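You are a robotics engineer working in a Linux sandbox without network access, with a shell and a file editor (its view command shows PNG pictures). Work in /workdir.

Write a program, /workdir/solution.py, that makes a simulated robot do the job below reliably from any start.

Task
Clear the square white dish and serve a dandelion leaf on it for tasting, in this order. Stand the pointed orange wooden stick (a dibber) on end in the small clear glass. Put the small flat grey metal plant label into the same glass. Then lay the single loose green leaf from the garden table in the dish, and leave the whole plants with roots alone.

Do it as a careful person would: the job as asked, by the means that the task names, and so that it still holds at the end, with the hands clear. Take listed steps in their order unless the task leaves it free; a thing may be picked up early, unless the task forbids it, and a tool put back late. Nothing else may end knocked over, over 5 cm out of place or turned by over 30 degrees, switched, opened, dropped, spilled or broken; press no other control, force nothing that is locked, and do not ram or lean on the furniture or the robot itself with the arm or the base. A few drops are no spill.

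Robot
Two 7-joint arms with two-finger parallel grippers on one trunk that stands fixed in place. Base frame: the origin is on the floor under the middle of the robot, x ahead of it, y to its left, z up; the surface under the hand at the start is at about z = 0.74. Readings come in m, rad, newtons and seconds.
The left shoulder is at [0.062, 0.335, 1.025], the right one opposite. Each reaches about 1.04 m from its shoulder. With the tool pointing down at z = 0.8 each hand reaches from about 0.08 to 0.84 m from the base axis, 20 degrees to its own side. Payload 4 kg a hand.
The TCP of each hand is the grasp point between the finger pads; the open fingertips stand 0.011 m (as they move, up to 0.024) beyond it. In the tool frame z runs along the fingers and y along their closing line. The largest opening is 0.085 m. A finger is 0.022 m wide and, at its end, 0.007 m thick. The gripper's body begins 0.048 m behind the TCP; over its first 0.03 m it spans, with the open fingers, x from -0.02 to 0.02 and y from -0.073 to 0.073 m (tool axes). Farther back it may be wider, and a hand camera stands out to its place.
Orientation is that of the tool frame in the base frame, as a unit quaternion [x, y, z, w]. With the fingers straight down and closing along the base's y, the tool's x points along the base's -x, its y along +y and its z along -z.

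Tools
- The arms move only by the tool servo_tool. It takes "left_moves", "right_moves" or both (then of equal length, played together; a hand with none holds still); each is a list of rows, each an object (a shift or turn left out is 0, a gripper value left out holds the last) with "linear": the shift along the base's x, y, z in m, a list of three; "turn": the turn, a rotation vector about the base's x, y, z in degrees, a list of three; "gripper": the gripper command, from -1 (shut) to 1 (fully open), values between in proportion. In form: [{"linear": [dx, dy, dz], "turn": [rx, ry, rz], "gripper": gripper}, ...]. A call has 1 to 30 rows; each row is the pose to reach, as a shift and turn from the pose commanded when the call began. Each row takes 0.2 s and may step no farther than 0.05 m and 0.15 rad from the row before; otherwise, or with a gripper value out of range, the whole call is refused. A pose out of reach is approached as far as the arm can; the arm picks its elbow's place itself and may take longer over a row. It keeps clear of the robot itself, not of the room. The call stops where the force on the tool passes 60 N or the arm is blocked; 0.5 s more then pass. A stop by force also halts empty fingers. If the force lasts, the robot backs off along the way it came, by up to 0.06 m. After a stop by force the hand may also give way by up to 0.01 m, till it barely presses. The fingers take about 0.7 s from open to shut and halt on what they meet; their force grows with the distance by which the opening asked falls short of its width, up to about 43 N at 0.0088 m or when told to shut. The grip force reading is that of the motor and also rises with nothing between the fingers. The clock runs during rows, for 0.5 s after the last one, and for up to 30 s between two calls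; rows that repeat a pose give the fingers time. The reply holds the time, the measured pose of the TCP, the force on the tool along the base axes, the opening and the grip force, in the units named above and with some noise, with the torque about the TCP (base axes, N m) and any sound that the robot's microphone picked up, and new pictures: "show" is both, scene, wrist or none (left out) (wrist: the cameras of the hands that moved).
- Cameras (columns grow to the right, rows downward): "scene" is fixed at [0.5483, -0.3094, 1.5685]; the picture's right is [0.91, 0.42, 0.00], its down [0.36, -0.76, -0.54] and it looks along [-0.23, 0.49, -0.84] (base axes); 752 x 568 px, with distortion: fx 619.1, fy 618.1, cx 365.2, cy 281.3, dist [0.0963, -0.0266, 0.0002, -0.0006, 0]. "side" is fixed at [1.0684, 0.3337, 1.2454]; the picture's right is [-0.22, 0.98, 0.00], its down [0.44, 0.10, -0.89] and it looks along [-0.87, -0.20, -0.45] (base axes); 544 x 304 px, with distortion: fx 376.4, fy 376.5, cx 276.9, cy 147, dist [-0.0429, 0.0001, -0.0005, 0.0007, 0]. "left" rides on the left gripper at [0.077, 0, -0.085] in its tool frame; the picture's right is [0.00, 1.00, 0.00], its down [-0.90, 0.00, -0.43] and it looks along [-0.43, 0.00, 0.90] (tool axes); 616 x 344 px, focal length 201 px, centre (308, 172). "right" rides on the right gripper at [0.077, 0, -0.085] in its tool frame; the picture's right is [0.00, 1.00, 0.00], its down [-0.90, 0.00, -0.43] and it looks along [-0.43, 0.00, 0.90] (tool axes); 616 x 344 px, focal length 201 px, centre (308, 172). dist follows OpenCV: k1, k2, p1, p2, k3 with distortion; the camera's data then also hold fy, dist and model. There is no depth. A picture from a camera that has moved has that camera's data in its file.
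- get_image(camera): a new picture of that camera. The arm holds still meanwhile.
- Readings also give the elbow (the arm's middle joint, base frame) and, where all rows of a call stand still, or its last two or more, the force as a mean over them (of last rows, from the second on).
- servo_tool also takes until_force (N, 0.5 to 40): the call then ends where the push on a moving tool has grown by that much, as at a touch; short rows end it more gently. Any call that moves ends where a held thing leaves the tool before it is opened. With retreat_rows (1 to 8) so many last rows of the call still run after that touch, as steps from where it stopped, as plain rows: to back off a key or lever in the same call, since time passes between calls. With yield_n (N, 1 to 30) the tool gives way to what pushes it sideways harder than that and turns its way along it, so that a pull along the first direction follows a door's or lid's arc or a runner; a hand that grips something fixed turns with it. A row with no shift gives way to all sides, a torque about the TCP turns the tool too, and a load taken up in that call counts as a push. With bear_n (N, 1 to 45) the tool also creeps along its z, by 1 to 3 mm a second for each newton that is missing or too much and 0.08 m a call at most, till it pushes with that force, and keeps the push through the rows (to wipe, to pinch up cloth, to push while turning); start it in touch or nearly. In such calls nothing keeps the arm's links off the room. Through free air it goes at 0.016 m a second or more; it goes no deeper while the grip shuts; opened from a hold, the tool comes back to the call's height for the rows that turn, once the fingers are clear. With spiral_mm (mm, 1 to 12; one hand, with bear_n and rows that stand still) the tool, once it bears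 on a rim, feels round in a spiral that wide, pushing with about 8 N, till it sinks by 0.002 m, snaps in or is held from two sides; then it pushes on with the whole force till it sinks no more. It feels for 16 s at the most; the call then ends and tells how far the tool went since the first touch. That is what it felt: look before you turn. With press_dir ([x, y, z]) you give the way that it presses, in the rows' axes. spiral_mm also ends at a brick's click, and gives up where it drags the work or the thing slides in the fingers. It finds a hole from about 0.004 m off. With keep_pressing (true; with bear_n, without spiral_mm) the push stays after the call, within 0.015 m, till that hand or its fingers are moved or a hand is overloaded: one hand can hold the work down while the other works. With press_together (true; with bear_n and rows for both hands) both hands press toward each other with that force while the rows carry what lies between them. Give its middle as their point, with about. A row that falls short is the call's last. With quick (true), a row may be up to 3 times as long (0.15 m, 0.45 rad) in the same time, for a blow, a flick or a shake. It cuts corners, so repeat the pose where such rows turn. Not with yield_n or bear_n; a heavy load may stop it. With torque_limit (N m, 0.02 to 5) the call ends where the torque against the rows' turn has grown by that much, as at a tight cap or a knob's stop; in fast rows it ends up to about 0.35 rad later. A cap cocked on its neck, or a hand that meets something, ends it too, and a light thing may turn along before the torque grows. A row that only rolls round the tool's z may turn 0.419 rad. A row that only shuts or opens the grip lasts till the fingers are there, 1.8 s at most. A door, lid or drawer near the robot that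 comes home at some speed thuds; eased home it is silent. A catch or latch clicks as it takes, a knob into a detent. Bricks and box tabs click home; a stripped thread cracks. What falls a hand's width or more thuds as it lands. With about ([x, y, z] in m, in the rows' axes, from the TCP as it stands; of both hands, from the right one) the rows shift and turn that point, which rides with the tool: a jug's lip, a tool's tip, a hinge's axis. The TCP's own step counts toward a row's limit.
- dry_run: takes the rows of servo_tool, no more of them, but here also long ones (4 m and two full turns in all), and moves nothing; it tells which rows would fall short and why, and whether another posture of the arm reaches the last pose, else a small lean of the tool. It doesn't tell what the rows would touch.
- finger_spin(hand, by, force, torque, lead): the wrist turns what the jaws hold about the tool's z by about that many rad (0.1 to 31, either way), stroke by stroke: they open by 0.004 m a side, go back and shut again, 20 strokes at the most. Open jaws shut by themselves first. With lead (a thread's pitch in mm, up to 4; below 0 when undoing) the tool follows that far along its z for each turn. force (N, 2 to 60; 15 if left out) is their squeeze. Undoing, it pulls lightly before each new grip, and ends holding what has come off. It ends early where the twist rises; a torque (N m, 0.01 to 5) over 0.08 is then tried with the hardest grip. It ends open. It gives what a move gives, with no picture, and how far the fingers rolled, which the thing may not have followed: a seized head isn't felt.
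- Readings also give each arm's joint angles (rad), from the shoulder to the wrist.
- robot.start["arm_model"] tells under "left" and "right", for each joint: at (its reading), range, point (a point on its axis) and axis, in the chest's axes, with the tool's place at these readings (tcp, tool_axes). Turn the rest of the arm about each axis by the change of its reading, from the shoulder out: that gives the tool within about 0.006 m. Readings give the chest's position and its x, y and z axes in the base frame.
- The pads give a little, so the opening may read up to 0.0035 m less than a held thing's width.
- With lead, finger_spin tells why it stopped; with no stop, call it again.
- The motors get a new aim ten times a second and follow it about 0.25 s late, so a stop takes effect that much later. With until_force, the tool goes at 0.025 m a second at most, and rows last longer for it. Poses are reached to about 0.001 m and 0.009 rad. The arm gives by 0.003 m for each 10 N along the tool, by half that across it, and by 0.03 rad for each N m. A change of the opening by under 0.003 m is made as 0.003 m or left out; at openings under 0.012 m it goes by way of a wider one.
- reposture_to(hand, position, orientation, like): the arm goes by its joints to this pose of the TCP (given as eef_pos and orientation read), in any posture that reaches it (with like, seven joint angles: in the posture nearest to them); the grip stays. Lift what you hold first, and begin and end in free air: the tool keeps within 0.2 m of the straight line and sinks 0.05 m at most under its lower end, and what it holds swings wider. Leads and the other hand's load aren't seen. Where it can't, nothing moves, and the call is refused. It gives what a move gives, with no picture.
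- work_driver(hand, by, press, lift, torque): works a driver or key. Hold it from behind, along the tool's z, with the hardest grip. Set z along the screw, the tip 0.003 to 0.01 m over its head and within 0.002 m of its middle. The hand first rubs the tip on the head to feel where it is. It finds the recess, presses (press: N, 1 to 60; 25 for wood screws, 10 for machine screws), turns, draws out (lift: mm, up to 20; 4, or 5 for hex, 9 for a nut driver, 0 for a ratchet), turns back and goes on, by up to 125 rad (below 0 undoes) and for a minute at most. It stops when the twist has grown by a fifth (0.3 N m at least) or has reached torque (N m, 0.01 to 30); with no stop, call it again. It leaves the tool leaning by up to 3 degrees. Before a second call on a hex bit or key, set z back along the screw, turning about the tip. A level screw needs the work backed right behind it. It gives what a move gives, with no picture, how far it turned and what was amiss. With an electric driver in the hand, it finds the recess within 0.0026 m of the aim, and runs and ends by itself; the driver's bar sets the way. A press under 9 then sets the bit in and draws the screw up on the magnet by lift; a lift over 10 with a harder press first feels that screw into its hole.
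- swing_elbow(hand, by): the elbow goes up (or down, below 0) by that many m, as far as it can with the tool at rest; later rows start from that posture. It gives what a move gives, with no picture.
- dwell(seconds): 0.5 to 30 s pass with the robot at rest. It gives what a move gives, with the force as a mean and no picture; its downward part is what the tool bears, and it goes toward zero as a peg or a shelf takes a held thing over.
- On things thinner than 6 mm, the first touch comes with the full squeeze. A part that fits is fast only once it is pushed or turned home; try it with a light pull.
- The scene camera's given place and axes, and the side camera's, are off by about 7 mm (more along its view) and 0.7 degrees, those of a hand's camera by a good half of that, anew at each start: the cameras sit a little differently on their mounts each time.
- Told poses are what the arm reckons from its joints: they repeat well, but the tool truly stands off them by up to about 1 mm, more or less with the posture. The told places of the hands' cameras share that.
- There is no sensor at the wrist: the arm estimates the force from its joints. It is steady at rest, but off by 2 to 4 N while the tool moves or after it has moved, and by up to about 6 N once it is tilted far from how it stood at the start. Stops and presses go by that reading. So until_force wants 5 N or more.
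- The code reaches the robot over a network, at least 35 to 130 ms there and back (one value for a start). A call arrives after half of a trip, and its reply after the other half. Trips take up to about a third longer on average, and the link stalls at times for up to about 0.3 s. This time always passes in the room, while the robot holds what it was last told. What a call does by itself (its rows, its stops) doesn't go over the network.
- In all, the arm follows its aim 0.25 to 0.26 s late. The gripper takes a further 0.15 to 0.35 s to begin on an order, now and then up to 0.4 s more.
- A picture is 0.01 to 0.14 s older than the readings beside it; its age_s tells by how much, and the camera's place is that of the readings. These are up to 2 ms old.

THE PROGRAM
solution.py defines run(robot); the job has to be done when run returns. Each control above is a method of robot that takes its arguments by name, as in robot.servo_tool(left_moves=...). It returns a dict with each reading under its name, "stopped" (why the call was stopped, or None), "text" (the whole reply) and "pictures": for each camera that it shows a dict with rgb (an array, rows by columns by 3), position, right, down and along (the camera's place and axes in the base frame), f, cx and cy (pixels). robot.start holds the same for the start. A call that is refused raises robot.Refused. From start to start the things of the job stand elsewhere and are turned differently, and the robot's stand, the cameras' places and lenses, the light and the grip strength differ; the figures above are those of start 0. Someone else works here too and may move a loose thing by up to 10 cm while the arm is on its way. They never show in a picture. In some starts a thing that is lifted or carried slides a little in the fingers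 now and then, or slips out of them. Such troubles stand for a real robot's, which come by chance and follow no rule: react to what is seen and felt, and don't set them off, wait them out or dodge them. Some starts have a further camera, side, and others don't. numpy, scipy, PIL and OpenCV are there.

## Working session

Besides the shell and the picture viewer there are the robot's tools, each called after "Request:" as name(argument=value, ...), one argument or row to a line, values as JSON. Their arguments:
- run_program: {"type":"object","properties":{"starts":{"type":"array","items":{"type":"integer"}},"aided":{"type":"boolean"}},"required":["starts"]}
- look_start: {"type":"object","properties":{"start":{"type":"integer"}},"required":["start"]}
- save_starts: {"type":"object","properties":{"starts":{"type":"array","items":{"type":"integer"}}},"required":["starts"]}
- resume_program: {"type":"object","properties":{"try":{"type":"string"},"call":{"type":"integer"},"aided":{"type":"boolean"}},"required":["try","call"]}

Start 0 reads:
time: 0.0
left_eef_pos: [0.5369, 0.4269, 1.0529]
left_orientation: [0.0, 1.0, 0.0, 0.0]
left_contact_force: [0.0, 0.0, 0.0]
left_torque: [0.0, 0.0, 0.0]
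left_width: 0.0853
left_grip_force: 0.0
left_joint angles: [0.314, 0.518, 0.894, 1.306, -0.398, 1.497, -2.602]
left_elbow: [0.2649, 0.2711, 1.388]
right_eef_pos: [0.3756, -0.0253, 1.0791]
right_orientation: [0.001, 1.0, 0.0, 0.0]
right_contact_force: [0.0, 0.0, 0.0]
right_torque: [0.0, 0.0, 0.0]
right_width: 0.0853
right_grip_force: 0.1
right_joint angles: [0.761, 0.305, -0.005, 1.384, 0.002, 1.452, 2.374]
right_elbow: [0.1551, -0.247, 1.4261]
chest position: [0.0, -0.0001, 1.0247]
chest axes: [[1.0, 0.0, 0.0], [0.0, 1.0, 0.0], [0.0, 0.0, 1.0]]
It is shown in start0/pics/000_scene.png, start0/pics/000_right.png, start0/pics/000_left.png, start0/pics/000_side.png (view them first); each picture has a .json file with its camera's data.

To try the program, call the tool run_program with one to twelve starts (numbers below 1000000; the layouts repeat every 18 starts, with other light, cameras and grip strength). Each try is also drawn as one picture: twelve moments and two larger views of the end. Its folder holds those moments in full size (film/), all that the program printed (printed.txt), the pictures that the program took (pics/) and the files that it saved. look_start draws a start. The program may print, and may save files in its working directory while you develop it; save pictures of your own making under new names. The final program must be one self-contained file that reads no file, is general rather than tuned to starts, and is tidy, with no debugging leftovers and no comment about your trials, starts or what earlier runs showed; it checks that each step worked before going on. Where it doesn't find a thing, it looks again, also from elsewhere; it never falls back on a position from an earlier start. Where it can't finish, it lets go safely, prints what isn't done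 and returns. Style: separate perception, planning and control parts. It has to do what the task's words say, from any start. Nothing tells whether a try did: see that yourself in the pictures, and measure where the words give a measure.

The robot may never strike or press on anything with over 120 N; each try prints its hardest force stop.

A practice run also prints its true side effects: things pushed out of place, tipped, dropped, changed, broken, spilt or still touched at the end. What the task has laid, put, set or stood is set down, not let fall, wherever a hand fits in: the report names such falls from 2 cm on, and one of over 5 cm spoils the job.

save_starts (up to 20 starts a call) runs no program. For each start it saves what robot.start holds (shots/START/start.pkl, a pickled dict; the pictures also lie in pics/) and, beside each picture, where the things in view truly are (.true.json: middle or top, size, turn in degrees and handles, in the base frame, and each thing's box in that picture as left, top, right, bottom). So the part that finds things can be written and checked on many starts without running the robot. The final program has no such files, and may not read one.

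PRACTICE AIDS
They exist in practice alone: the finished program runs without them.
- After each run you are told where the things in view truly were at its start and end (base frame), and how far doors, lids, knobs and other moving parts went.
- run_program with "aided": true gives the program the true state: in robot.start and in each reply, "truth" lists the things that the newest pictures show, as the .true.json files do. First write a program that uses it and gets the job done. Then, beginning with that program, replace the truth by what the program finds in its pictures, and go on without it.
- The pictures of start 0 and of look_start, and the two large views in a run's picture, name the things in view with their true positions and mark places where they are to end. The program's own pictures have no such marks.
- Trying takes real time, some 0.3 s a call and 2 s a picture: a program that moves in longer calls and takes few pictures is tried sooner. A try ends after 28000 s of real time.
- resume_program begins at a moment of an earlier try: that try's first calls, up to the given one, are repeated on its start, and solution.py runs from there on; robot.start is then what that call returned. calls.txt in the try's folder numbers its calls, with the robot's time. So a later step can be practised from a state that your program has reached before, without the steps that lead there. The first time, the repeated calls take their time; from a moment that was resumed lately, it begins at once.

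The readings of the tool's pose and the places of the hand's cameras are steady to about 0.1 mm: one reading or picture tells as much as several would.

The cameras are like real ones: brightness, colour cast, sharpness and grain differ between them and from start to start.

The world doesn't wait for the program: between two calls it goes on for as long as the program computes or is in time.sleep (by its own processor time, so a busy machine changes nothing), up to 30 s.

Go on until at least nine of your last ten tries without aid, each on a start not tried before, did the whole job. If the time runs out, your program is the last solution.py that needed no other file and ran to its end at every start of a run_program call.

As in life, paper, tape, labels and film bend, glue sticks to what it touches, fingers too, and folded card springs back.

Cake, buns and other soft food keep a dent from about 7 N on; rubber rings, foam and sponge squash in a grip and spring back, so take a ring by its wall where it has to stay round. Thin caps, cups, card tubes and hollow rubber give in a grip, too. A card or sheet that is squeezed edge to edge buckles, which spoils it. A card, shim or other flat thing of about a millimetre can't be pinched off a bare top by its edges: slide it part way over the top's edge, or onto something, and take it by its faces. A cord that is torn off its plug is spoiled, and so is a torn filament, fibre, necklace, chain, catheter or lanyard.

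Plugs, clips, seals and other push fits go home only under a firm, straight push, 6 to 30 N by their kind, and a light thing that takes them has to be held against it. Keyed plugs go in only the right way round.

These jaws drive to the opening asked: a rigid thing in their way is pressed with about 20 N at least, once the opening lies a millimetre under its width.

```bash
cd /workdir; ls -laR . | head -50; cat start0/pics/*.json; nproc; free -g; python3 -V; pip list 2>/dev/null
```

```text
.:
total 16
drwxr-xr-x  4 agent agent 4096 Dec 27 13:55 .
drwxr-xr-x 22 root  root  4096 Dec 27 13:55 ..
drwxr-xr-x  2 agent agent 4096 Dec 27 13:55 pics
drwxr-xr-x  3 agent agent 4096 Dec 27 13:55 start0

./pics:
total 8
drwxr-xr-x 2 agent agent 4096 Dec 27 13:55 .
drwxr-xr-x 4 agent agent 4096 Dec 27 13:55 ..

./start0:
total 12
drwxr-xr-x 3 agent agent 4096 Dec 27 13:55 .
drwxr-xr-x 4 agent agent 4096 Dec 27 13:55 ..
drwxr-xr-x 2 agent agent 4096 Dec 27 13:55 pics

./start0/pics:
total 1676
drwxr-xr-x 2 agent agent   4096 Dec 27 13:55 .
drwxr-xr-x 3 agent agent   4096 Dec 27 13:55 ..
-rw-r--r-- 1 agent agent    194 Jan  1  1970 000_left.json
-rw-r--r-- 1 agent agent 348734 Jan  1  1970 000_left.png
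-rw-r--r-- 1 agent agent    197 Jan  1  1970 000_right.json
-rw-r--r-- 1 agent agent 355094 Jan  1  1970 000_right.png
-rw-r--r-- 1 agent agent    277 Jan  1  1970 000_scene.json
-rw-r--r-- 1 agent agent 706664 Jan  1  1970 000_scene.png
-rw-r--r-- 1 agent agent    276 Jan  1  1970 000_side.json
-rw-r--r-- 1 agent agent 272841 Jan  1  1970 000_side.png
{"position": [0.4607, 0.4263, 1.1377], "right": [0.0016, 1.0, -0.0], "down": [0.9021, -0.0013, 0.4317], "along": [0.4317, -0.0007, -0.9021], "f": 200.7, "cx": 308.0, "cy": 172.0, "age_s": 0.023}{"position": [0.2995, -0.0254, 1.1638], "right": [0.0019, 1.0, 0.0003], "down": [0.9019, -0.0018, 0.4318], "along": [0.4318, -0.0005, -0.9019], "f": 200.7, "cx": 308.0, "cy": 172.0, "age_s": 0.034}{"position": [0.5483, -0.3094, 1.5685], "right": [0.9069, 0.4213, 0.0], "down": [0.3551, -0.7644, -0.5382], "along": [-0.2267, 0.4881, -0.8428], "f": 619.1, "cx": 365.2, "cy": 281.3, "fy": 618.1, "dist": [0.0963, -0.0266, 0.0002, -0.0006, 0], "model": "radial", "age_s": 0.027}{"position": [1.0684, 0.3337, 1.2454], "right": [-0.2214, 0.9752, 0.0], "down": [0.4385, 0.0996, -0.8932], "along": [-0.871, -0.1978, -0.4497], "f": 376.4, "cx": 276.9, "cy": 147.0, "fy": 376.5, "dist": [-0.0429, 0.0001, -0.0005, 0.0007, 0], "model": "radial", "age_s": 0.049}2
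               total        used        free      shared  buff/cache   available
Mem:               3           0           3           0           0           3
Swap:              0           0           0
Python 3.13.15
```

View /workdir/start0/pics/000_scene.png

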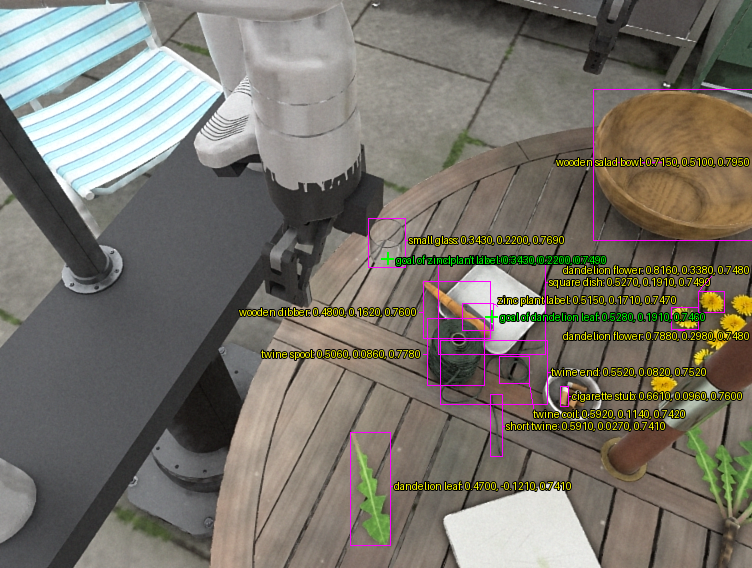

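View /workdir/start0/pics/000_right.png

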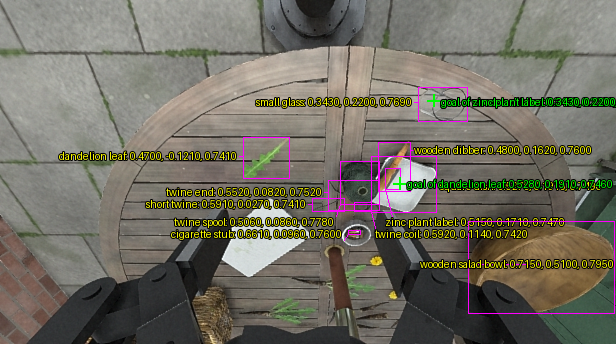

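View /workdir/start0/pics/000_left.png

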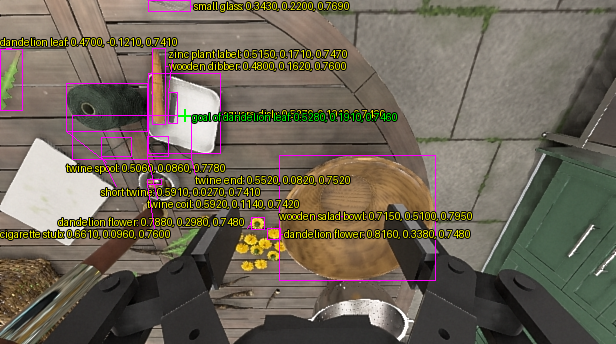

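View /workdir/start0/pics/000_side.png

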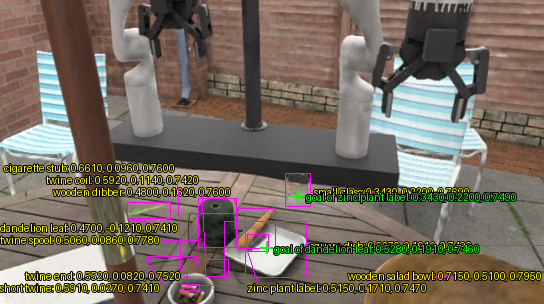

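Request:
save_starts(
  starts=[0,1,2,3,4,5,6,7,8,9,10,11,12,13,14,15,16,17],
)

```text
shots/0: start.pkl, pics/000_scene.true.json, pics/000_right.true.json, pics/000_left.true.json, pics/000_side.true.json
shots/1: start.pkl, pics/000_scene.true.json, pics/000_right.true.json, pics/000_left.true.json, pics/000_side.true.json
shots/2: start.pkl, pics/000_scene.true.json, pics/000_right.true.json, pics/000_left.true.json, pics/000_side.true.json
shots/3: start.pkl, pics/000_scene.true.json, pics/000_right.true.json, pics/000_left.true.json, pics/000_side.true.json
shots/4: start.pkl, pics/000_scene.true.json, pics/000_right.true.json, pics/000_left.true.json, pics/000_side.true.json
shots/5: start.pkl, pics/000_scene.true.json, pics/000_right.true.json, pics/000_left.true.json, pics/000_side.true.json
shots/6: start.pkl, pics/000_scene.true.json, pics/000_right.true.json, pics/000_left.true.json, pics/000_side.true.json
shots/7: start.pkl, pics/000_scene.true.json, pics/000_right.true.json, pics/000_left.true.json, pics/000_side.true.json
shots/8: start.pkl, pics/000_scene.true.json, pics/000_right.true.json, pics/000_left.true.json, pics/000_side.true.json
shots/9: start.pkl, pics/000_scene.true.json, pics/000_right.true.json, pics/000_left.true.json, pics/000_side.true.json
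shots/10: start.pkl, pics/000_scene.true.json, pics/000_right.true.json, pics/000_left.true.json, pics/000_side.true.json
shots/11: start.pkl, pics/000_scene.true.json, pics/000_right.true.json, pics/000_left.true.json, pics/000_side.true.json
shots/12: start.pkl, pics/000_scene.true.json, pics/000_right.true.json, pics/000_left.true.json, pics/000_side.true.json
shots/13: start.pkl, pics/000_scene.true.json, pics/000_right.true.json, pics/000_left.true.json, pics/000_side.true.json
shots/14: start.pkl, pics/000_scene.true.json, pics/000_right.true.json, pics/000_left.true.json, pics/000_side.true.json
shots/15: start.pkl, pics/000_scene.true.json, pics/000_right.true.json, pics/000_left.true.json, pics/000_side.true.json
shots/16: start.pkl, pics/000_scene.true.json, pics/000_right.true.json, pics/000_left.true.json, pics/000_side.true.json
shots/17: start.pkl, pics/000_scene.true.json, pics/000_right.true.json, pics/000_left.true.json, pics/000_side.true.json
```

```bash
cd /workdir; ls -R shots/0; cat shots/0/pics/000_scene.true.json; echo; python3 -c "
import pickle
d=pickle.load(open('shots/0/start.pkl','rb'))
for k,v in d.items():
    if k=='pictures':
        for c,p in v.items(): print(c,{a:(b if a!='rgb' else b.shape) for a,b in p.items()})
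    else: print(k,repr(v))
"; python3 -c "import numpy,scipy,cv2,PIL;print(numpy.__version__,scipy.__version__,cv2.__version__,PIL.__version__)"; python3 -c "import matplotlib"; python3 -c "import sklearn"; python3 -c "import torch"; which gcc g++ cc
```

```text
shots/0:
pics
start.pkl

shots/0/pics:
000_left.json
000_left.png
000_left.true.json
000_right.json
000_right.png
000_right.true.json
000_scene.json
000_scene.png
000_scene.true.json
000_side.json
000_side.png
000_side.true.json
{"time_s": 0.0, "things": [{"name": "wooden dibber", "centre": [0.48, 0.162, 0.76], "size": [0.128, 0.018, 0.018], "yaw": 161.0, "tilt": 5, "foot_top_z": [0.745, 0.774], "box": [423, 281, 490, 338]}, {"name": "small glass", "top": [0.343, 0.22, 0.749], "size": [0.034, 0.034], "yaw": -33.0}, {"name": "zinc plant label", "centre": [0.515, 0.171, 0.747], "size": [0.058, 0.01, 0.002], "yaw": -22.0, "tilt": 1, "foot_top_z": [0.745, 0.748], "box": [462, 303, 493, 330]}, {"name": "dandelion leaf", "centre": [0.47, -0.121, 0.741], "corners": [[0.418, -0.068, 0.741], [0.494, -0.173, 0.742], [0.518, -0.173, 0.741], [0.423, -0.064, 0.741]], "top_z": 0.744, "own_corners": [[0.418, -0.068, 0.741], [0.481, -0.165, 0.743], [0.514, -0.154, 0.743], [0.423, -0.064, 0.741]], "lies_open": 1.0, "box": [350, 432, 390, 545]}, {"name": "dish", "top": [0.528, 0.191, 0.746], "size": [0.107, 0.106], "yaw": 71.0}, {"name": "wooden salad bowl", "centre": [0.715, 0.51, 0.795], "size": [0.28, 0.276, 0.11], "yaw": 90.0, "tilt": 0, "foot_top_z": [0.74, 0.85], "box": [593, 89, 756, 240]}, {"name": "twine spool", "centre": [0.506, 0.086, 0.778], "size": [0.07, 0.07, 0.077], "yaw": 90.0, "tilt": 0, "foot_top_z": [0.74, 0.817], "box": [427, 318, 484, 385]}, {"name": "twine end", "centre": [0.552, 0.082, 0.752], "corners": [[0.51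, 0.025, 0.77], [0.516, 0.025, 0.751], [0.618, 0.176, 0.742], [0.618, 0.176, 0.742]], "top_z": 0.803, "box": [440, 340, 547, 404]}, {"name": "square dish", "centre": [0.527, 0.191, 0.749], "size": [0.125, 0.124, 0.015], "yaw": 71.0, "tilt": 1, "foot_top_z": [0.74, 0.757], "box": [438, 262, 545, 354]}, {"name": "small glass", "centre": [0.343, 0.22, 0.769], "size": [0.056, 0.055, 0.058], "yaw": -33.0, "tilt": 0, "foot_top_z": [0.74, 0.798], "box": [368, 218, 405, 267]}, {"name": "short twine", "centre": [0.591, 0.027, 0.741], "corners": [[0.572, 0.065, 0.741], [0.611, -0.012, 0.741], [0.611, -0.012, 0.741], [0.572, 0.065, 0.741]], "top_z": 0.741, "box": [490, 394, 502, 456]}, {"name": "dandelion flower", "centre": [0.788, 0.298, 0.748], "size": [0.033, 0.033, 0.015], "yaw": 124.0, "tilt": 180, "foot_top_z": [0.74, 0.755], "box": [671, 307, 698, 329]}, {"name": "dandelion flower", "centre": [0.816, 0.338, 0.748], "size": [0.033, 0.033, 0.015], "yaw": 113.0, "tilt": 0, "foot_top_z": [0.74, 0.755], "box": [698, 291, 724, 312]}, {"name": "twine coil", "centre": [0.592, 0.114, 0.742], "corners": [[0.57, 0.12, 0.741], [0.585, 0.095, 0.741], [0.61, 0.109, 0.741], [0.594, 0.133, 0.743]], "top_z": 0.744, "box": [499, 356, 529, 383]}, {"name": "cigarette stub", "centre": [0.661, 0.096, 0.76], "size": [0.028, 0.008, 0.007], "yaw": 98.0, "tilt": 0, "foot_top_z": [0.756, 0.764], "box": [560, 386, 568, 406]}]}
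stopped None
text 'time: 0.0\nleft_eef_pos: [0.5369, 0.4269, 1.0529]\nleft_orientation: [0.0, 1.0, 0.0, 0.0]\nleft_contact_force: [0.0, 0.0, 0.0]\nleft_torque: [0.0, 0.0, 0.0]\nleft_width: 0.0853\nleft_grip_force: 0.0\nleft_joint angles: [0.314, 0.518, 0.894, 1.306, -0.398, 1.497, -2.602]\nleft_elbow: [0.2649, 0.2711, 1.388]\nright_eef_pos: [0.3756, -0.0253, 1.0791]\nright_orientation: [0.001, 1.0, 0.0, 0.0]\nright_contact_force: [0.0, 0.0, 0.0]\nright_torque: [0.0, 0.0, 0.0]\nright_width: 0.0853\nright_grip_force: 0.1\nright_joint angles: [0.761, 0.305, -0.005, 1.384, 0.002, 1.452, 2.374]\nright_elbow: [0.1551, -0.247, 1.4261]\nchest position: [0.0, -0.0001, 1.0247]\nchest axes: [[1.0, 0.0, 0.0], [0.0, 1.0, 0.0], [0.0, 0.0, 1.0]]'
time 0.0
left_eef_pos [0.5369, 0.4269, 1.0529]
left_orientation [0.0, 1.0, 0.0, 0.0]
left_contact_force [0.0, 0.0, 0.0]
left_torque [0.0, 0.0, 0.0]
left_width 0.0853
left_grip_force 0.0
left_joint angles [0.314, 0.518, 0.894, 1.306, -0.398, 1.497, -2.602]
left_elbow [0.2649, 0.2711, 1.388]
right_eef_pos [0.3756, -0.0253, 1.0791]
right_orientation [0.001, 1.0, 0.0, 0.0]
right_contact_force [0.0, 0.0, 0.0]
right_torque [0.0, 0.0, 0.0]
right_width 0.0853
right_grip_force 0.1
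right_joint angles [0.761, 0.305, -0.005, 1.384, 0.002, 1.452, 2.374]
right_elbow [0.1551, -0.247, 1.4261]
chest position [0.0, -0.0001, 1.0247]
chest axes [[1.0, 0.0, 0.0], [0.0, 1.0, 0.0], [0.0, 0.0, 1.0]]
scene {'position': array([ 0.5483, -0.3094,  1.5685]), 'right': array([0.9069, 0.4213, 0.    ]), 'down': array([ 0.3551, -0.7644, -0.5382]), 'along': array([-0.2267,  0.4881, -0.8428]), 'f': 619.1, 'cx': 365.2, 'cy': 281.3, 'fy': 618.1, 'dist': array([ 0.0963, -0.0266,  0.0002, -0.0006,  0.    ]), 'model': 'radial', 'age_s': 0.027, 'rgb': (568, 752, 3)}
right {'position': array([ 0.2995, -0.0254,  1.1638]), 'right': array([1.9e-03, 1.0e+00, 3.0e-04]), 'down': array([ 0.9019, -0.0018,  0.4318]), 'along': array([ 4.318e-01, -5.000e-04, -9.019e-01]), 'f': 200.7, 'cx': 308.0, 'cy': 172.0, 'age_s': 0.034, 'rgb': (344, 616, 3)}
left {'position': array([0.4607, 0.4263, 1.1377]), 'right': array([ 0.0016,  1.    , -0.    ]), 'down': array([ 0.9021, -0.0013,  0.4317]), 'along': array([ 4.317e-01, -7.000e-04, -9.021e-01]), 'f': 200.7, 'cx': 308.0, 'cy': 172.0, 'age_s': 0.023, 'rgb': (344, 616, 3)}
side {'position': array([1.0684, 0.3337, 1.2454]), 'right': array([-0.2214,  0.9752,  0.    ]), 'down': array([ 0.4385,  0.0996, -0.8932]), 'along': array([-0.871 , -0.1978, -0.4497]), 'f': 376.4, 'cx': 276.9, 'cy': 147.0, 'fy': 376.5, 'dist': array([-0.0429,  0.0001, -0.0005,  0.0007,  0.    ]), 'model': 'radial', 'age_s': 0.049, 'rgb': (304, 544, 3)}
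arm_model {'left': {'at': [0.31468, 0.51889, 0.89326, 1.3062, -0.39828, 1.49767, -2.60141], 'range': [[-3.05433, 3.05433], [-2.19911, 2.19911], [-3.05433, 3.05433], [0.03491, 2.53073], [-3.05433, 3.05433], [-2.04204, 2.04204], [-3.05433, 3.05433]], 'point': [[0.06, 0.33, -0.1284], [0.0617, 0.3351, 0.0], [0.1628, 0.3089, 0.1827], [0.2649, 0.2714, 0.3629], [0.4461, 0.3731, 0.3453], [0.5369, 0.4272, 0.3375], [0.537, 0.427, 0.1701]], 'axis': [[0.0, 0.0, -1.0], [0.3096, 0.9509, 0.0], [0.4715, -0.1535, 0.8684], [-0.4493, 0.8055, 0.3864], [0.8557, 0.5123, -0.0729], [-0.5137, 0.858, -0.0005], [0.0003, -0.0003, -1.0]], 'slides': [False, False, False, False, False, False, False], 'tcp': [0.537, 0.427, 0.028], 'tool_axes': [[-1.0, 0.0007, -0.0003], [0.0007, 1.0, -0.0003], [0.0003, -0.0003, -1.0]]}, 'right': {'at': [0.76096, 0.30561, -0.00576, 1.38387, 0.00227, 1.45176, 2.374], 'range': [[-3.05433, 3.05433], [-2.19911, 2.19911], [-3.05433, 3.05433], [0.03491, 2.53073], [-3.05433, 3.05433], [-2.04204, 2.04204], [-3.05433, 3.05433]], 'point': [[0.06, -0.33, -0.1284], [0.0637, -0.3339, 0.0], [0.114, -0.2948, 0.2006], [0.1554, -0.2466, 0.4013], [0.3, -0.0984, 0.3766], [0.3757, -0.0254, 0.364], [0.3757, -0.0253, 0.1966]], 'axis': [[0.0, 0.0, 1.0], [-0.6896, 0.7242, 0.0], [-0.218, -0.2075, -0.9536], [-0.6935, 0.7204, 0.0017], [-0.7152, -0.6888, 0.1185], [-0.6937, 0.7202, -0.0006], [-0.0006, 0.0002, 1.0]], 'slides': [False, False, False, False, False, False, False], 'tcp': [0.3757, -0.0253, 0.0545], 'tool_axes': [[-1.0, 0.001, -0.0006], [0.001, 1.0, -0.0002], [0.0006, -0.0002, -1.0]]}}
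2.3.5 1.16.1 4.12.0 12.3.0Traceback (most recent call last):
  File "<string>", line 1, in <module>
    import matplotlib
ModuleNotFoundError: No module named 'matplotlib'
Traceback (most recent call last):
  File "<string>", line 1, in <module>
    import sklearn
ModuleNotFoundError: No module named 'sklearn'
Traceback (most recent call last):
  File "<string>", line 1, in <module>
    import torch
ModuleNotFoundError: No module named 'torch'
which: no gcc in (/usr/local/sbin:/usr/local/bin:/usr/sbin:/usr/bin:/sbin:/bin)
which: no g++ in (/usr/local/sbin:/usr/local/bin:/usr/sbin:/usr/bin:/sbin:/bin)
which: no cc in (/usr/local/sbin:/usr/local/bin:/usr/sbin:/usr/bin:/sbin:/bin)
```

```bash
cd /workdir; cat > summ.py <<'E'
import json,glob,pickle,numpy as np,sys
for s in range(18):
    d=pickle.load(open(f'shots/{s}/start.pkl','rb'))
    T={}
    for f in glob.glob(f'shots/{s}/pics/*.true.json'):
        for t in json.load(open(f))['things']:
            k=t['name']+('*' if 'top' in t else '')
            T.setdefault((k,tuple(t.get('centre',t.get('top')))),t)
    print('==',s,list(d['pictures']),'L',d['left_eef_pos'],d['left_orientation'],'R',d['right_eef_pos'],d['right_orientation'],d['chest position'], 'scene',d['pictures']['scene']['position'],d['pictures']['scene']['rgb'].shape, d['pictures']['right']['rgb'].shape,d['pictures']['right']['f'])
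    for (k,c),t in sorted(T.items()):
        if k in('wooden dibber','small glass','zinc plant label','dandelion leaf','square dish','twine spool'):
            print('  ',k,c,t.get('size'),t.get('yaw'),t.get('tilt'),t.get('foot_top_z',t.get('top_z')), t.get('own_corners',''))
    print('   others',sorted(set(k for k,c in T)-set(('wooden dibber','small glass','zinc plant label','dandelion leaf','square dish','twine spool'))))
E
python3 summ.py
```

```text
== 0 ['scene', 'right', 'left', 'side'] L [0.5369, 0.4269, 1.0529] [0.0, 1.0, 0.0, 0.0] R [0.3756, -0.0253, 1.0791] [0.001, 1.0, 0.0, 0.0] [0.0, -0.0001, 1.0247] scene [ 0.5483 -0.3094  1.5685] (568, 752, 3) (344, 616, 3) 200.7
   dandelion leaf (0.47, -0.121, 0.741) None None None 0.744 [[0.418, -0.068, 0.741], [0.481, -0.165, 0.743], [0.514, -0.154, 0.743], [0.423, -0.064, 0.741]]
   small glass (0.343, 0.22, 0.769) [0.056, 0.055, 0.058] -33.0 0 [0.74, 0.798] 
   square dish (0.527, 0.191, 0.749) [0.125, 0.124, 0.015] 71.0 1 [0.74, 0.757] 
   twine spool (0.506, 0.086, 0.778) [0.07, 0.07, 0.077] 90.0 0 [0.74, 0.817] 
   wooden dibber (0.48, 0.162, 0.76) [0.128, 0.018, 0.018] 161.0 5 [0.745, 0.774] 
   zinc plant label (0.515, 0.171, 0.747) [0.058, 0.01, 0.002] -22.0 1 [0.745, 0.748] 
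   others ['cigarette stub', 'dandelion flower', 'dish*', 'short twine', 'small glass*', 'twine coil', 'twine end', 'wooden salad bowl']
== 1 ['scene', 'right', 'left', 'side'] L [0.4578, 0.4369, 1.0687] [0.001, 1.0, 0.001, -0.001] R [0.4505, -0.0917, 1.0994] [0.0, 1.0, 0.001, 0.001] [0.0, -0.0001, 1.0247] scene [ 0.8619 -0.2504  1.4624] (568, 752, 3) (344, 616, 3) 200.7
   dandelion leaf (0.52, -0.121, 0.741) None None None 0.744 [[0.468, -0.068, 0.741], [0.531, -0.165, 0.743], [0.564, -0.154, 0.743], [0.473, -0.064, 0.741]]
   small glass (0.39, 0.251, 0.769) [0.056, 0.055, 0.058] -46.0 0 [0.74, 0.798] 
   square dish (0.577, 0.191, 0.749) [0.125, 0.124, 0.015] 71.0 1 [0.74, 0.757] 
   twine spool (0.556, 0.086, 0.778) [0.07, 0.07, 0.077] 90.0 0 [0.74, 0.817] 
   wooden dibber (0.53, 0.162, 0.76) [0.128, 0.018, 0.018] 161.0 5 [0.745, 0.774] 
   zinc plant label (0.565, 0.171, 0.747) [0.058, 0.01, 0.002] -22.0 1 [0.745, 0.748] 
   others ['dish*', 'short twine', 'small glass*', 'twine end', 'wooden salad bowl']
== 2 ['scene', 'right', 'left', 'side'] L [0.5177, 0.528, 1.0099] [0.0, 1.0, 0.0, 0.001] R [0.376, 0.0008, 1.096] [-0.001, 1.0, 0.001, 0.0] [0.0, 0.0, 1.0247] scene [ 0.6374 -0.3359  1.5801] (568, 752, 3) (344, 616, 3) 200.7
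   dandelion leaf (0.47, -0.171, 0.741) None None None 0.744 [[0.418, -0.118, 0.741], [0.481, -0.215, 0.743], [0.514, -0.204, 0.743], [0.423, -0.114, 0.741]]
   small glass (0.461, 0.417, 0.769) [0.056, 0.055, 0.058] 66.0 0 [0.74, 0.798] 
   square dish (0.527, 0.141, 0.749) [0.125, 0.124, 0.015] 71.0 1 [0.74, 0.757] 
   twine spool (0.506, 0.036, 0.778) [0.07, 0.07, 0.077] 90.0 0 [0.74, 0.817] 
   wooden dibber (0.48, 0.112, 0.76) [0.128, 0.018, 0.018] 161.0 5 [0.745, 0.774] 
   zinc plant label (0.515, 0.121, 0.747) [0.058, 0.01, 0.002] -22.0 1 [0.745, 0.748] 
   others ['cigarette stub', 'dish*', 'short twine', 'small glass*', 'twine coil', 'twine end', 'wooden salad bowl']
== 3 ['scene', 'right', 'left', 'side'] L [0.4824, 0.4277, 1.0106] [0.0, 1.0, 0.0, -0.001] R [0.3753, -0.0157, 1.0354] [-0.002, 1.0, 0.0, 0.0] [-0.0002, -0.0, 1.0247] scene [1.3413 0.6321 1.5039] (568, 752, 3) (344, 616, 3) 200.7
   dandelion leaf (0.52, -0.171, 0.741) None None None 0.744 [[0.468, -0.118, 0.741], [0.531, -0.215, 0.743], [0.564, -0.204, 0.743], [0.473, -0.114, 0.741]]
   small glass (0.54, 0.392, 0.769) [0.056, 0.055, 0.058] -116.0 0 [0.74, 0.798] 
   square dish (0.577, 0.141, 0.749) [0.125, 0.124, 0.015] 71.0 1 [0.74, 0.757] 
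   twine spool (0.556, 0.036, 0.778) [0.07, 0.07, 0.077] 90.0 0 [0.74, 0.817] 
   wooden dibber (0.53, 0.112, 0.76) [0.128, 0.018, 0.018] 161.0 5 [0.745, 0.774] 
   zinc plant label (0.565, 0.121, 0.747) [0.058, 0.01, 0.002] -22.0 1 [0.745, 0.748] 
   others ['cigarette stub', 'dish*', 'short twine', 'small glass*', 'twine coil', 'twine end', 'wooden salad bowl']
== 4 ['scene', 'right', 'left', 'side'] L [0.5028, 0.3339, 1.0096] [0.0, 1.0, 0.001, 0.001] R [0.4544, -0.0696, 1.0942] [0.0, 1.0, 0.0, 0.0] [0.0001, -0.0001, 1.0248] scene [1.4896 0.7217 1.7152] (568, 752, 3) (344, 616, 3) 200.7
   dandelion leaf (0.47, -0.121, 0.741) None None None 0.744 [[0.418, -0.068, 0.741], [0.481, -0.165, 0.743], [0.514, -0.154, 0.743], [0.423, -0.064, 0.741]]
   small glass (0.313, 0.055, 0.769) [0.056, 0.055, 0.058] 9.0 0 [0.74, 0.798] 
   square dish (0.527, 0.191, 0.749) [0.125, 0.124, 0.015] 71.0 1 [0.74, 0.757] 
   twine spool (0.506, 0.086, 0.778) [0.07, 0.07, 0.077] 90.0 0 [0.74, 0.817] 
   wooden dibber (0.48, 0.162, 0.76) [0.128, 0.018, 0.018] 161.0 5 [0.745, 0.774] 
   zinc plant label (0.515, 0.171, 0.747) [0.058, 0.01, 0.002] -22.0 1 [0.745, 0.748] 
   others ['ashtray', 'cigarette stub', 'dish*', 'small glass*', 'twine coil', 'twine end', 'wooden salad bowl']
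== 5 ['scene', 'right', 'left', 'side'] L [0.4891, 0.5717, 1.0251] [0.0, 1.0, 0.0, 0.0] R [0.3754, -0.0206, 1.022] [-0.001, 1.0, 0.0, 0.0] [-0.0001, 0.0, 1.0249] scene [0.7855 0.6293 1.5836] (568, 752, 3) (344, 616, 3) 200.7
   dandelion leaf (0.47, -0.121, 0.741) None None None 0.744 [[0.418, -0.068, 0.741], [0.481, -0.165, 0.743], [0.514, -0.154, 0.743], [0.423, -0.064, 0.741]]
   small glass (0.514, 0.43, 0.769) [0.056, 0.055, 0.058] 143.0 0 [0.74, 0.798] 
   square dish (0.527, 0.191, 0.749) [0.125, 0.124, 0.015] 71.0 1 [0.74, 0.757] 
   twine spool (0.506, 0.086, 0.778) [0.07, 0.07, 0.077] 90.0 0 [0.74, 0.817] 
   wooden dibber (0.48, 0.163, 0.76) [0.128, 0.018, 0.018] 161.0 5 [0.745, 0.774] 
   zinc plant label (0.514, 0.171, 0.747) [0.058, 0.01, 0.002] -22.0 1 [0.745, 0.748] 
   others ['cigarette stub', 'dish*', 'short twine', 'small glass*', 'twine coil', 'twine end', 'wooden salad bowl']
== 6 ['scene', 'right', 'left', 'side'] L [0.4912, 0.5702, 1.026] [0.0, 1.0, 0.0, 0.001] R [0.3763, -0.0051, 1.0586] [0.0, 1.0, 0.0, 0.0] [-0.0, -0.0, 1.0246] scene [0.8504 0.5281 1.5921] (568, 752, 3) (344, 616, 3) 200.7
   dandelion leaf (0.47, -0.121, 0.741) None None None 0.744 [[0.418, -0.068, 0.741], [0.481, -0.165, 0.743], [0.514, -0.154, 0.743], [0.423, -0.064, 0.741]]
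   small glass (0.46, 0.468, 0.769) [0.056, 0.055, 0.058] 87.0 0 [0.74, 0.798] 
   square dish (0.527, 0.191, 0.749) [0.125, 0.124, 0.015] 71.0 1 [0.74, 0.757] 
   twine spool (0.506, 0.086, 0.778) [0.07, 0.07, 0.077] 90.0 0 [0.74, 0.817] 
   wooden dibber (0.48, 0.162, 0.76) [0.128, 0.018, 0.018] 161.0 5 [0.745, 0.774] 
   zinc plant label (0.515, 0.171, 0.747) [0.058, 0.01, 0.002] -22.0 1 [0.745, 0.748] 
   others ['cigarette stub', 'dish*', 'short twine', 'small glass*', 'twine coil', 'twine end', 'wooden salad bowl']
== 7 ['scene', 'right', 'left', 'side'] L [0.4153, 0.3509, 1.1131] [-0.001, 1.0, 0.0, 0.001] R [0.4528, -0.0792, 1.0307] [0.0, 1.0, 0.0, 0.0] [-0.0001, 0.0001, 1.0251] scene [0.6362 0.4216 1.5619] (568, 752, 3) (344, 616, 3) 200.7
   dandelion leaf (0.42, -0.121, 0.741) None None None 0.744 [[0.368, -0.068, 0.741], [0.431, -0.165, 0.743], [0.464, -0.154, 0.743], [0.373, -0.064, 0.741]]
   small glass (0.3, 0.101, 0.769) [0.056, 0.055, 0.058] 30.0 0 [0.74, 0.798] 
   twine spool (0.456, 0.086, 0.778) [0.07, 0.07, 0.077] 90.0 0 [0.74, 0.817] 
   wooden dibber (0.43, 0.162, 0.76) [0.128, 0.018, 0.018] 161.0 5 [0.745, 0.774] 
   zinc plant label (0.465, 0.171, 0.747) [0.058, 0.01, 0.002] -22.0 1 [0.745, 0.748] 
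   others ['chopping board', 'cigarette stub', 'dish*', 'short twine', 'small glass*', 'twine coil', 'twine end']
== 8 ['scene', 'right', 'left', 'side'] L [0.3957, 0.5291, 1.1191] [0.0, 1.0, 0.0, 0.0] R [0.3763, -0.0054, 1.0785] [0.001, 1.0, 0.0, 0.0] [-0.0, -0.0001, 1.025] scene [0.7622 0.5367 1.5704] (568, 752, 3) (344, 616, 3) 200.7
   dandelion leaf (0.42, -0.121, 0.741) None None None 0.744 [[0.368, -0.068, 0.741], [0.431, -0.165, 0.743], [0.464, -0.154, 0.743], [0.373, -0.064, 0.741]]
   small glass (0.363, 0.408, 0.769) [0.056, 0.055, 0.058] -8.0 0 [0.74, 0.798] 
   square dish (0.477, 0.191, 0.749) [0.125, 0.124, 0.015] 71.0 1 [0.74, 0.757] 
   twine spool (0.456, 0.086, 0.778) [0.07, 0.07, 0.077] 90.0 0 [0.74, 0.817] 
   wooden dibber (0.43, 0.162, 0.76) [0.128, 0.018, 0.018] 161.0 5 [0.745, 0.774] 
   zinc plant label (0.465, 0.171, 0.747) [0.058, 0.01, 0.002] -22.0 1 [0.745, 0.748] 
   others ['cigarette stub', 'dish*', 'short twine', 'small glass*', 'twine coil', 'twine end']
== 9 ['scene', 'right', 'left', 'side'] L [0.4099, 0.2084, 1.1038] [0.001, 1.0, 0.0, 0.0] R [0.5157, -0.1707, 1.0195] [0.0, 1.0, 0.0, 0.0] [-0.0001, 0.0001, 1.0247] scene [1.105  0.1213 1.7398] (568, 752, 3) (344, 616, 3) 200.7
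   dandelion leaf (0.47, -0.171, 0.741) None None None 0.744 [[0.418, -0.118, 0.741], [0.481, -0.215, 0.743], [0.514, -0.204, 0.743], [0.423, -0.114, 0.741]]
   small glass (0.312, 0.121, 0.769) [0.056, 0.055, 0.058] -59.0 0 [0.74, 0.798] 
   twine spool (0.506, 0.036, 0.778) [0.07, 0.07, 0.077] 90.0 0 [0.74, 0.817] 
   wooden dibber (0.48, 0.112, 0.76) [0.128, 0.018, 0.018] 161.0 5 [0.745, 0.774] 
   zinc plant label (0.515, 0.121, 0.747) [0.058, 0.01, 0.002] -22.0 1 [0.745, 0.748] 
   others ['chopping board', 'cigarette stub', 'dish*', 'short twine', 'small glass*', 'twine coil', 'twine end']
== 10 ['scene', 'right', 'left', 'side'] L [0.4967, 0.3541, 1.0117] [0.0, 1.0, 0.0, -0.001] R [0.3746, -0.0346, 1.065] [-0.001, 1.0, -0.001, 0.0] [-0.0, 0.0001, 1.0249] scene [0.8313 0.3988 1.5169] (568, 752, 3) (344, 616, 3) 200.7
   dandelion leaf (0.47, -0.171, 0.741) None None None 0.744 [[0.418, -0.118, 0.741], [0.481, -0.215, 0.743], [0.514, -0.204, 0.743], [0.423, -0.114, 0.741]]
   small glass (0.507, 0.319, 0.769) [0.056, 0.055, 0.058] 28.0 0 [0.74, 0.798] 
   square dish (0.527, 0.141, 0.749) [0.125, 0.124, 0.015] 71.0 1 [0.74, 0.757] 
   twine spool (0.506, 0.036, 0.778) [0.07, 0.07, 0.077] 90.0 0 [0.74, 0.817] 
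   wooden dibber (0.48, 0.113, 0.76) [0.128, 0.018, 0.018] 161.0 5 [0.745, 0.774] 
   zinc plant label (0.514, 0.121, 0.747) [0.058, 0.01, 0.002] -22.0 1 [0.745, 0.748] 
   others ['cigarette stub', 'dandelion flower', 'dish*', 'short twine', 'small glass*', 'twine coil', 'twine end', 'wooden salad bowl']
== 11 ['scene', 'right', 'left', 'side'] L [0.4125, 0.2033, 1.1128] [0.002, 1.0, -0.001, 0.002] R [0.4284, -0.1674, 1.0596] [0.0, 1.0, 0.0, 0.0] [0.0, -0.0, 1.0248] scene [0.9053 0.2959 1.365 ] (568, 752, 3) (344, 616, 3) 200.7
   dandelion leaf (0.47, -0.171, 0.741) None None None 0.744 [[0.418, -0.118, 0.741], [0.481, -0.215, 0.743], [0.514, -0.204, 0.743], [0.423, -0.114, 0.741]]
   small glass (0.34, 0.04, 0.769) [0.056, 0.055, 0.058] -42.0 0 [0.74, 0.798] 
   square dish (0.527, 0.141, 0.749) [0.125, 0.124, 0.015] 71.0 1 [0.74, 0.757] 
   twine spool (0.506, 0.036, 0.778) [0.07, 0.07, 0.077] 90.0 0 [0.74, 0.817] 
   wooden dibber (0.48, 0.113, 0.76) [0.128, 0.018, 0.018] 161.0 5 [0.745, 0.774] 
   zinc plant label (0.514, 0.121, 0.747) [0.058, 0.01, 0.002] -22.0 1 [0.745, 0.748] 
   others ['chopping board', 'cigarette stub', 'dish*', 'short twine', 'small glass*', 'twine coil', 'twine end']
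== 12 ['scene', 'right', 'left', 'side'] L [0.4627, 0.4229, 1.0171] [0.0, 1.0, 0.0, 0.0] R [0.5314, -0.1146, 1.0234] [0.0, 1.0, 0.001, 0.001] [-0.0001, 0.0001, 1.0249] scene [0.8986 0.6071 1.3549] (568, 752, 3) (344, 616, 3) 200.7
   dandelion leaf (0.47, -0.171, 0.741) None None None 0.744 [[0.418, -0.118, 0.741], [0.481, -0.215, 0.743], [0.514, -0.204, 0.743], [0.423, -0.114, 0.741]]
   small glass (0.47, 0.297, 0.769) [0.056, 0.055, 0.058] 34.0 0 [0.74, 0.798] 
   twine spool (0.506, 0.036, 0.778) [0.07, 0.07, 0.077] 90.0 0 [0.74, 0.817] 
   wooden dibber (0.48, 0.113, 0.76) [0.128, 0.018, 0.018] 161.0 5 [0.745, 0.774] 
   zinc plant label (0.514, 0.121, 0.747) [0.058, 0.01, 0.002] -22.0 1 [0.745, 0.748] 
   others ['chopping board', 'cigarette stub', 'dish*', 'short twine', 'small glass*', 'twine coil', 'twine end', 'wooden salad bowl']
== 13 ['scene', 'right', 'left', 'side'] L [0.4575, 0.2934, 1.0541] [0.0, 1.0, 0.0, 0.001] R [0.3744, -0.0367, 1.0264] [0.0, 1.0, 0.0, 0.0] [0.0002, -0.0002, 1.0249] scene [ 0.9108 -0.1496  1.4428] (568, 752, 3) (344, 616, 3) 200.7
   dandelion leaf (0.52, -0.121, 0.741) None None None 0.744 [[0.468, -0.068, 0.741], [0.531, -0.165, 0.743], [0.564, -0.154, 0.743], [0.473, -0.064, 0.741]]
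   small glass (0.363, 0.129, 0.769) [0.056, 0.055, 0.058] -83.0 0 [0.74, 0.798] 
   square dish (0.577, 0.191, 0.749) [0.125, 0.124, 0.015] 71.0 1 [0.74, 0.757] 
   twine spool (0.556, 0.086, 0.778) [0.07, 0.07, 0.077] 90.0 0 [0.74, 0.817] 
   wooden dibber (0.53, 0.162, 0.76) [0.128, 0.018, 0.018] 161.0 5 [0.745, 0.774] 
   zinc plant label (0.565, 0.171, 0.747) [0.058, 0.01, 0.002] -22.0 1 [0.745, 0.748] 
   others ['ashtray', 'cigarette stub', 'dish*', 'short twine', 'small glass*', 'twine coil', 'twine end']
== 14 ['scene', 'right', 'left', 'side'] L [0.4411, 0.3179, 1.076] [0.0, 1.0, 0.0, 0.001] R [0.4537, -0.0767, 1.0378] [0.001, 1.0, 0.0, 0.0] [0.0002, -0.0, 1.0249] scene [ 0.8364 -0.2426  1.4776] (568, 752, 3) (344, 616, 3) 200.7
   dandelion leaf (0.47, -0.121, 0.741) None None None 0.744 [[0.418, -0.068, 0.741], [0.481, -0.165, 0.743], [0.514, -0.154, 0.743], [0.423, -0.064, 0.741]]
   square dish (0.527, 0.191, 0.749) [0.125, 0.124, 0.015] 71.0 1 [0.74, 0.757] 
   twine spool (0.506, 0.086, 0.778) [0.07, 0.07, 0.077] 90.0 0 [0.74, 0.817] 
   wooden dibber (0.48, 0.162, 0.76) [0.128, 0.018, 0.018] 161.0 5 [0.745, 0.774] 
   zinc plant label (0.515, 0.171, 0.747) [0.058, 0.01, 0.002] -22.0 1 [0.745, 0.748] 
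   others ['chopping board', 'cigarette stub', 'dish*', 'short twine', 'small glass*', 'twine coil', 'twine end']
== 15 ['scene', 'right', 'left', 'side'] L [0.4697, 0.2729, 1.031] [-0.001, 1.0, 0.0, -0.001] R [0.5052, -0.2001, 1.0176] [-0.001, 1.0, 0.0, 0.0] [0.0001, 0.0, 1.0248] scene [0.8951 0.1792 1.4599] (568, 752, 3) (344, 616, 3) 200.7
   dandelion leaf (0.47, -0.171, 0.741) None None None 0.744 [[0.418, -0.118, 0.741], [0.481, -0.215, 0.743], [0.514, -0.204, 0.743], [0.423, -0.114, 0.741]]
   small glass (0.41, 0.011, 0.769) [0.056, 0.055, 0.058] -141.0 0 [0.74, 0.798] 
   square dish (0.527, 0.141, 0.749) [0.125, 0.124, 0.015] 71.0 1 [0.74, 0.757] 
   twine spool (0.506, 0.036, 0.778) [0.07, 0.07, 0.077] 90.0 0 [0.74, 0.817] 
   wooden dibber (0.48, 0.113, 0.76) [0.128, 0.018, 0.018] 161.0 5 [0.745, 0.774] 
   zinc plant label (0.514, 0.121, 0.747) [0.058, 0.01, 0.002] -22.0 1 [0.745, 0.748] 
   others ['chopping board', 'cigarette stub', 'dish*', 'short twine', 'small glass*', 'twine coil', 'twine end', 'wooden salad bowl']
== 16 ['scene', 'right', 'left', 'side'] L [0.4891, 0.3416, 1.0106] [0.001, 1.0, 0.0, 0.0] R [0.4509, -0.0918, 1.0693] [0.001, 1.0, 0.0, 0.0] [-0.0001, 0.0, 1.0249] scene [1.0413 0.0562 1.3517] (568, 752, 3) (344, 616, 3) 200.7
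   dandelion leaf (0.47, -0.221, 0.741) None None None 0.744 [[0.418, -0.168, 0.741], [0.481, -0.265, 0.743], [0.514, -0.254, 0.743], [0.423, -0.164, 0.741]]
   small glass (0.338, 0.158, 0.769) [0.056, 0.055, 0.058] -75.0 0 [0.74, 0.798] 
   square dish (0.527, 0.091, 0.749) [0.125, 0.124, 0.015] 71.0 1 [0.74, 0.757] 
   twine spool (0.506, -0.014, 0.778) [0.07, 0.07, 0.077] 90.0 0 [0.74, 0.817] 
   wooden dibber (0.48, 0.062, 0.76) [0.128, 0.018, 0.018] 161.0 5 [0.745, 0.774] 
   zinc plant label (0.515, 0.071, 0.747) [0.058, 0.01, 0.002] -22.0 1 [0.745, 0.748] 
   others ['cigarette stub', 'dish*', 'short twine', 'small glass*', 'twine coil', 'twine end', 'wooden salad bowl']
== 17 ['scene', 'right', 'left', 'side'] L [0.5141, 0.5164, 1.0488] [0.0, 1.0, 0.0, 0.0] R [0.3756, -0.018, 1.0896] [0.0, 1.0, 0.0, -0.001] [-0.0, 0.0002, 1.0249] scene [1.2158 0.2538 1.8007] (568, 752, 3) (344, 616, 3) 200.7
   dandelion leaf (0.47, -0.121, 0.741) None None None 0.744 [[0.418, -0.068, 0.741], [0.481, -0.165, 0.743], [0.514, -0.154, 0.743], [0.423, -0.064, 0.741]]
   small glass (0.527, 0.403, 0.769) [0.056, 0.055, 0.058] -158.0 0 [0.74, 0.798] 
   square dish (0.527, 0.191, 0.749) [0.125, 0.124, 0.015] 71.0 1 [0.74, 0.757] 
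   twine spool (0.506, 0.086, 0.778) [0.07, 0.07, 0.077] 90.0 0 [0.74, 0.817] 
   wooden dibber (0.48, 0.162, 0.76) [0.128, 0.018, 0.018] 161.0 5 [0.745, 0.774] 
   zinc plant label (0.515, 0.171, 0.747) [0.058, 0.01, 0.002] -22.0 1 [0.745, 0.748] 
   others ['dish*', 'short twine', 'small glass*', 'twine coil', 'twine end', 'wooden salad bowl']
```

```bash
cd /workdir; mkdir -p v; python3 -c "
import cv2,numpy as np
for g in range(3):
  ims=[cv2.resize(cv2.imread(f'shots/{s}/pics/000_scene.png'),(660,498)) for s in range(g*6,g*6+6)]
  for i,m in enumerate(ims): cv2.putText(m,str(g*6+i),(10,30),0,1,(0,0,255),2)
  cv2.imwrite(f'v/sc{g}.png',np.vstack([np.hstack(ims[:3]),np.hstack(ims[3:])]))
"
```

```text
(no output)
```

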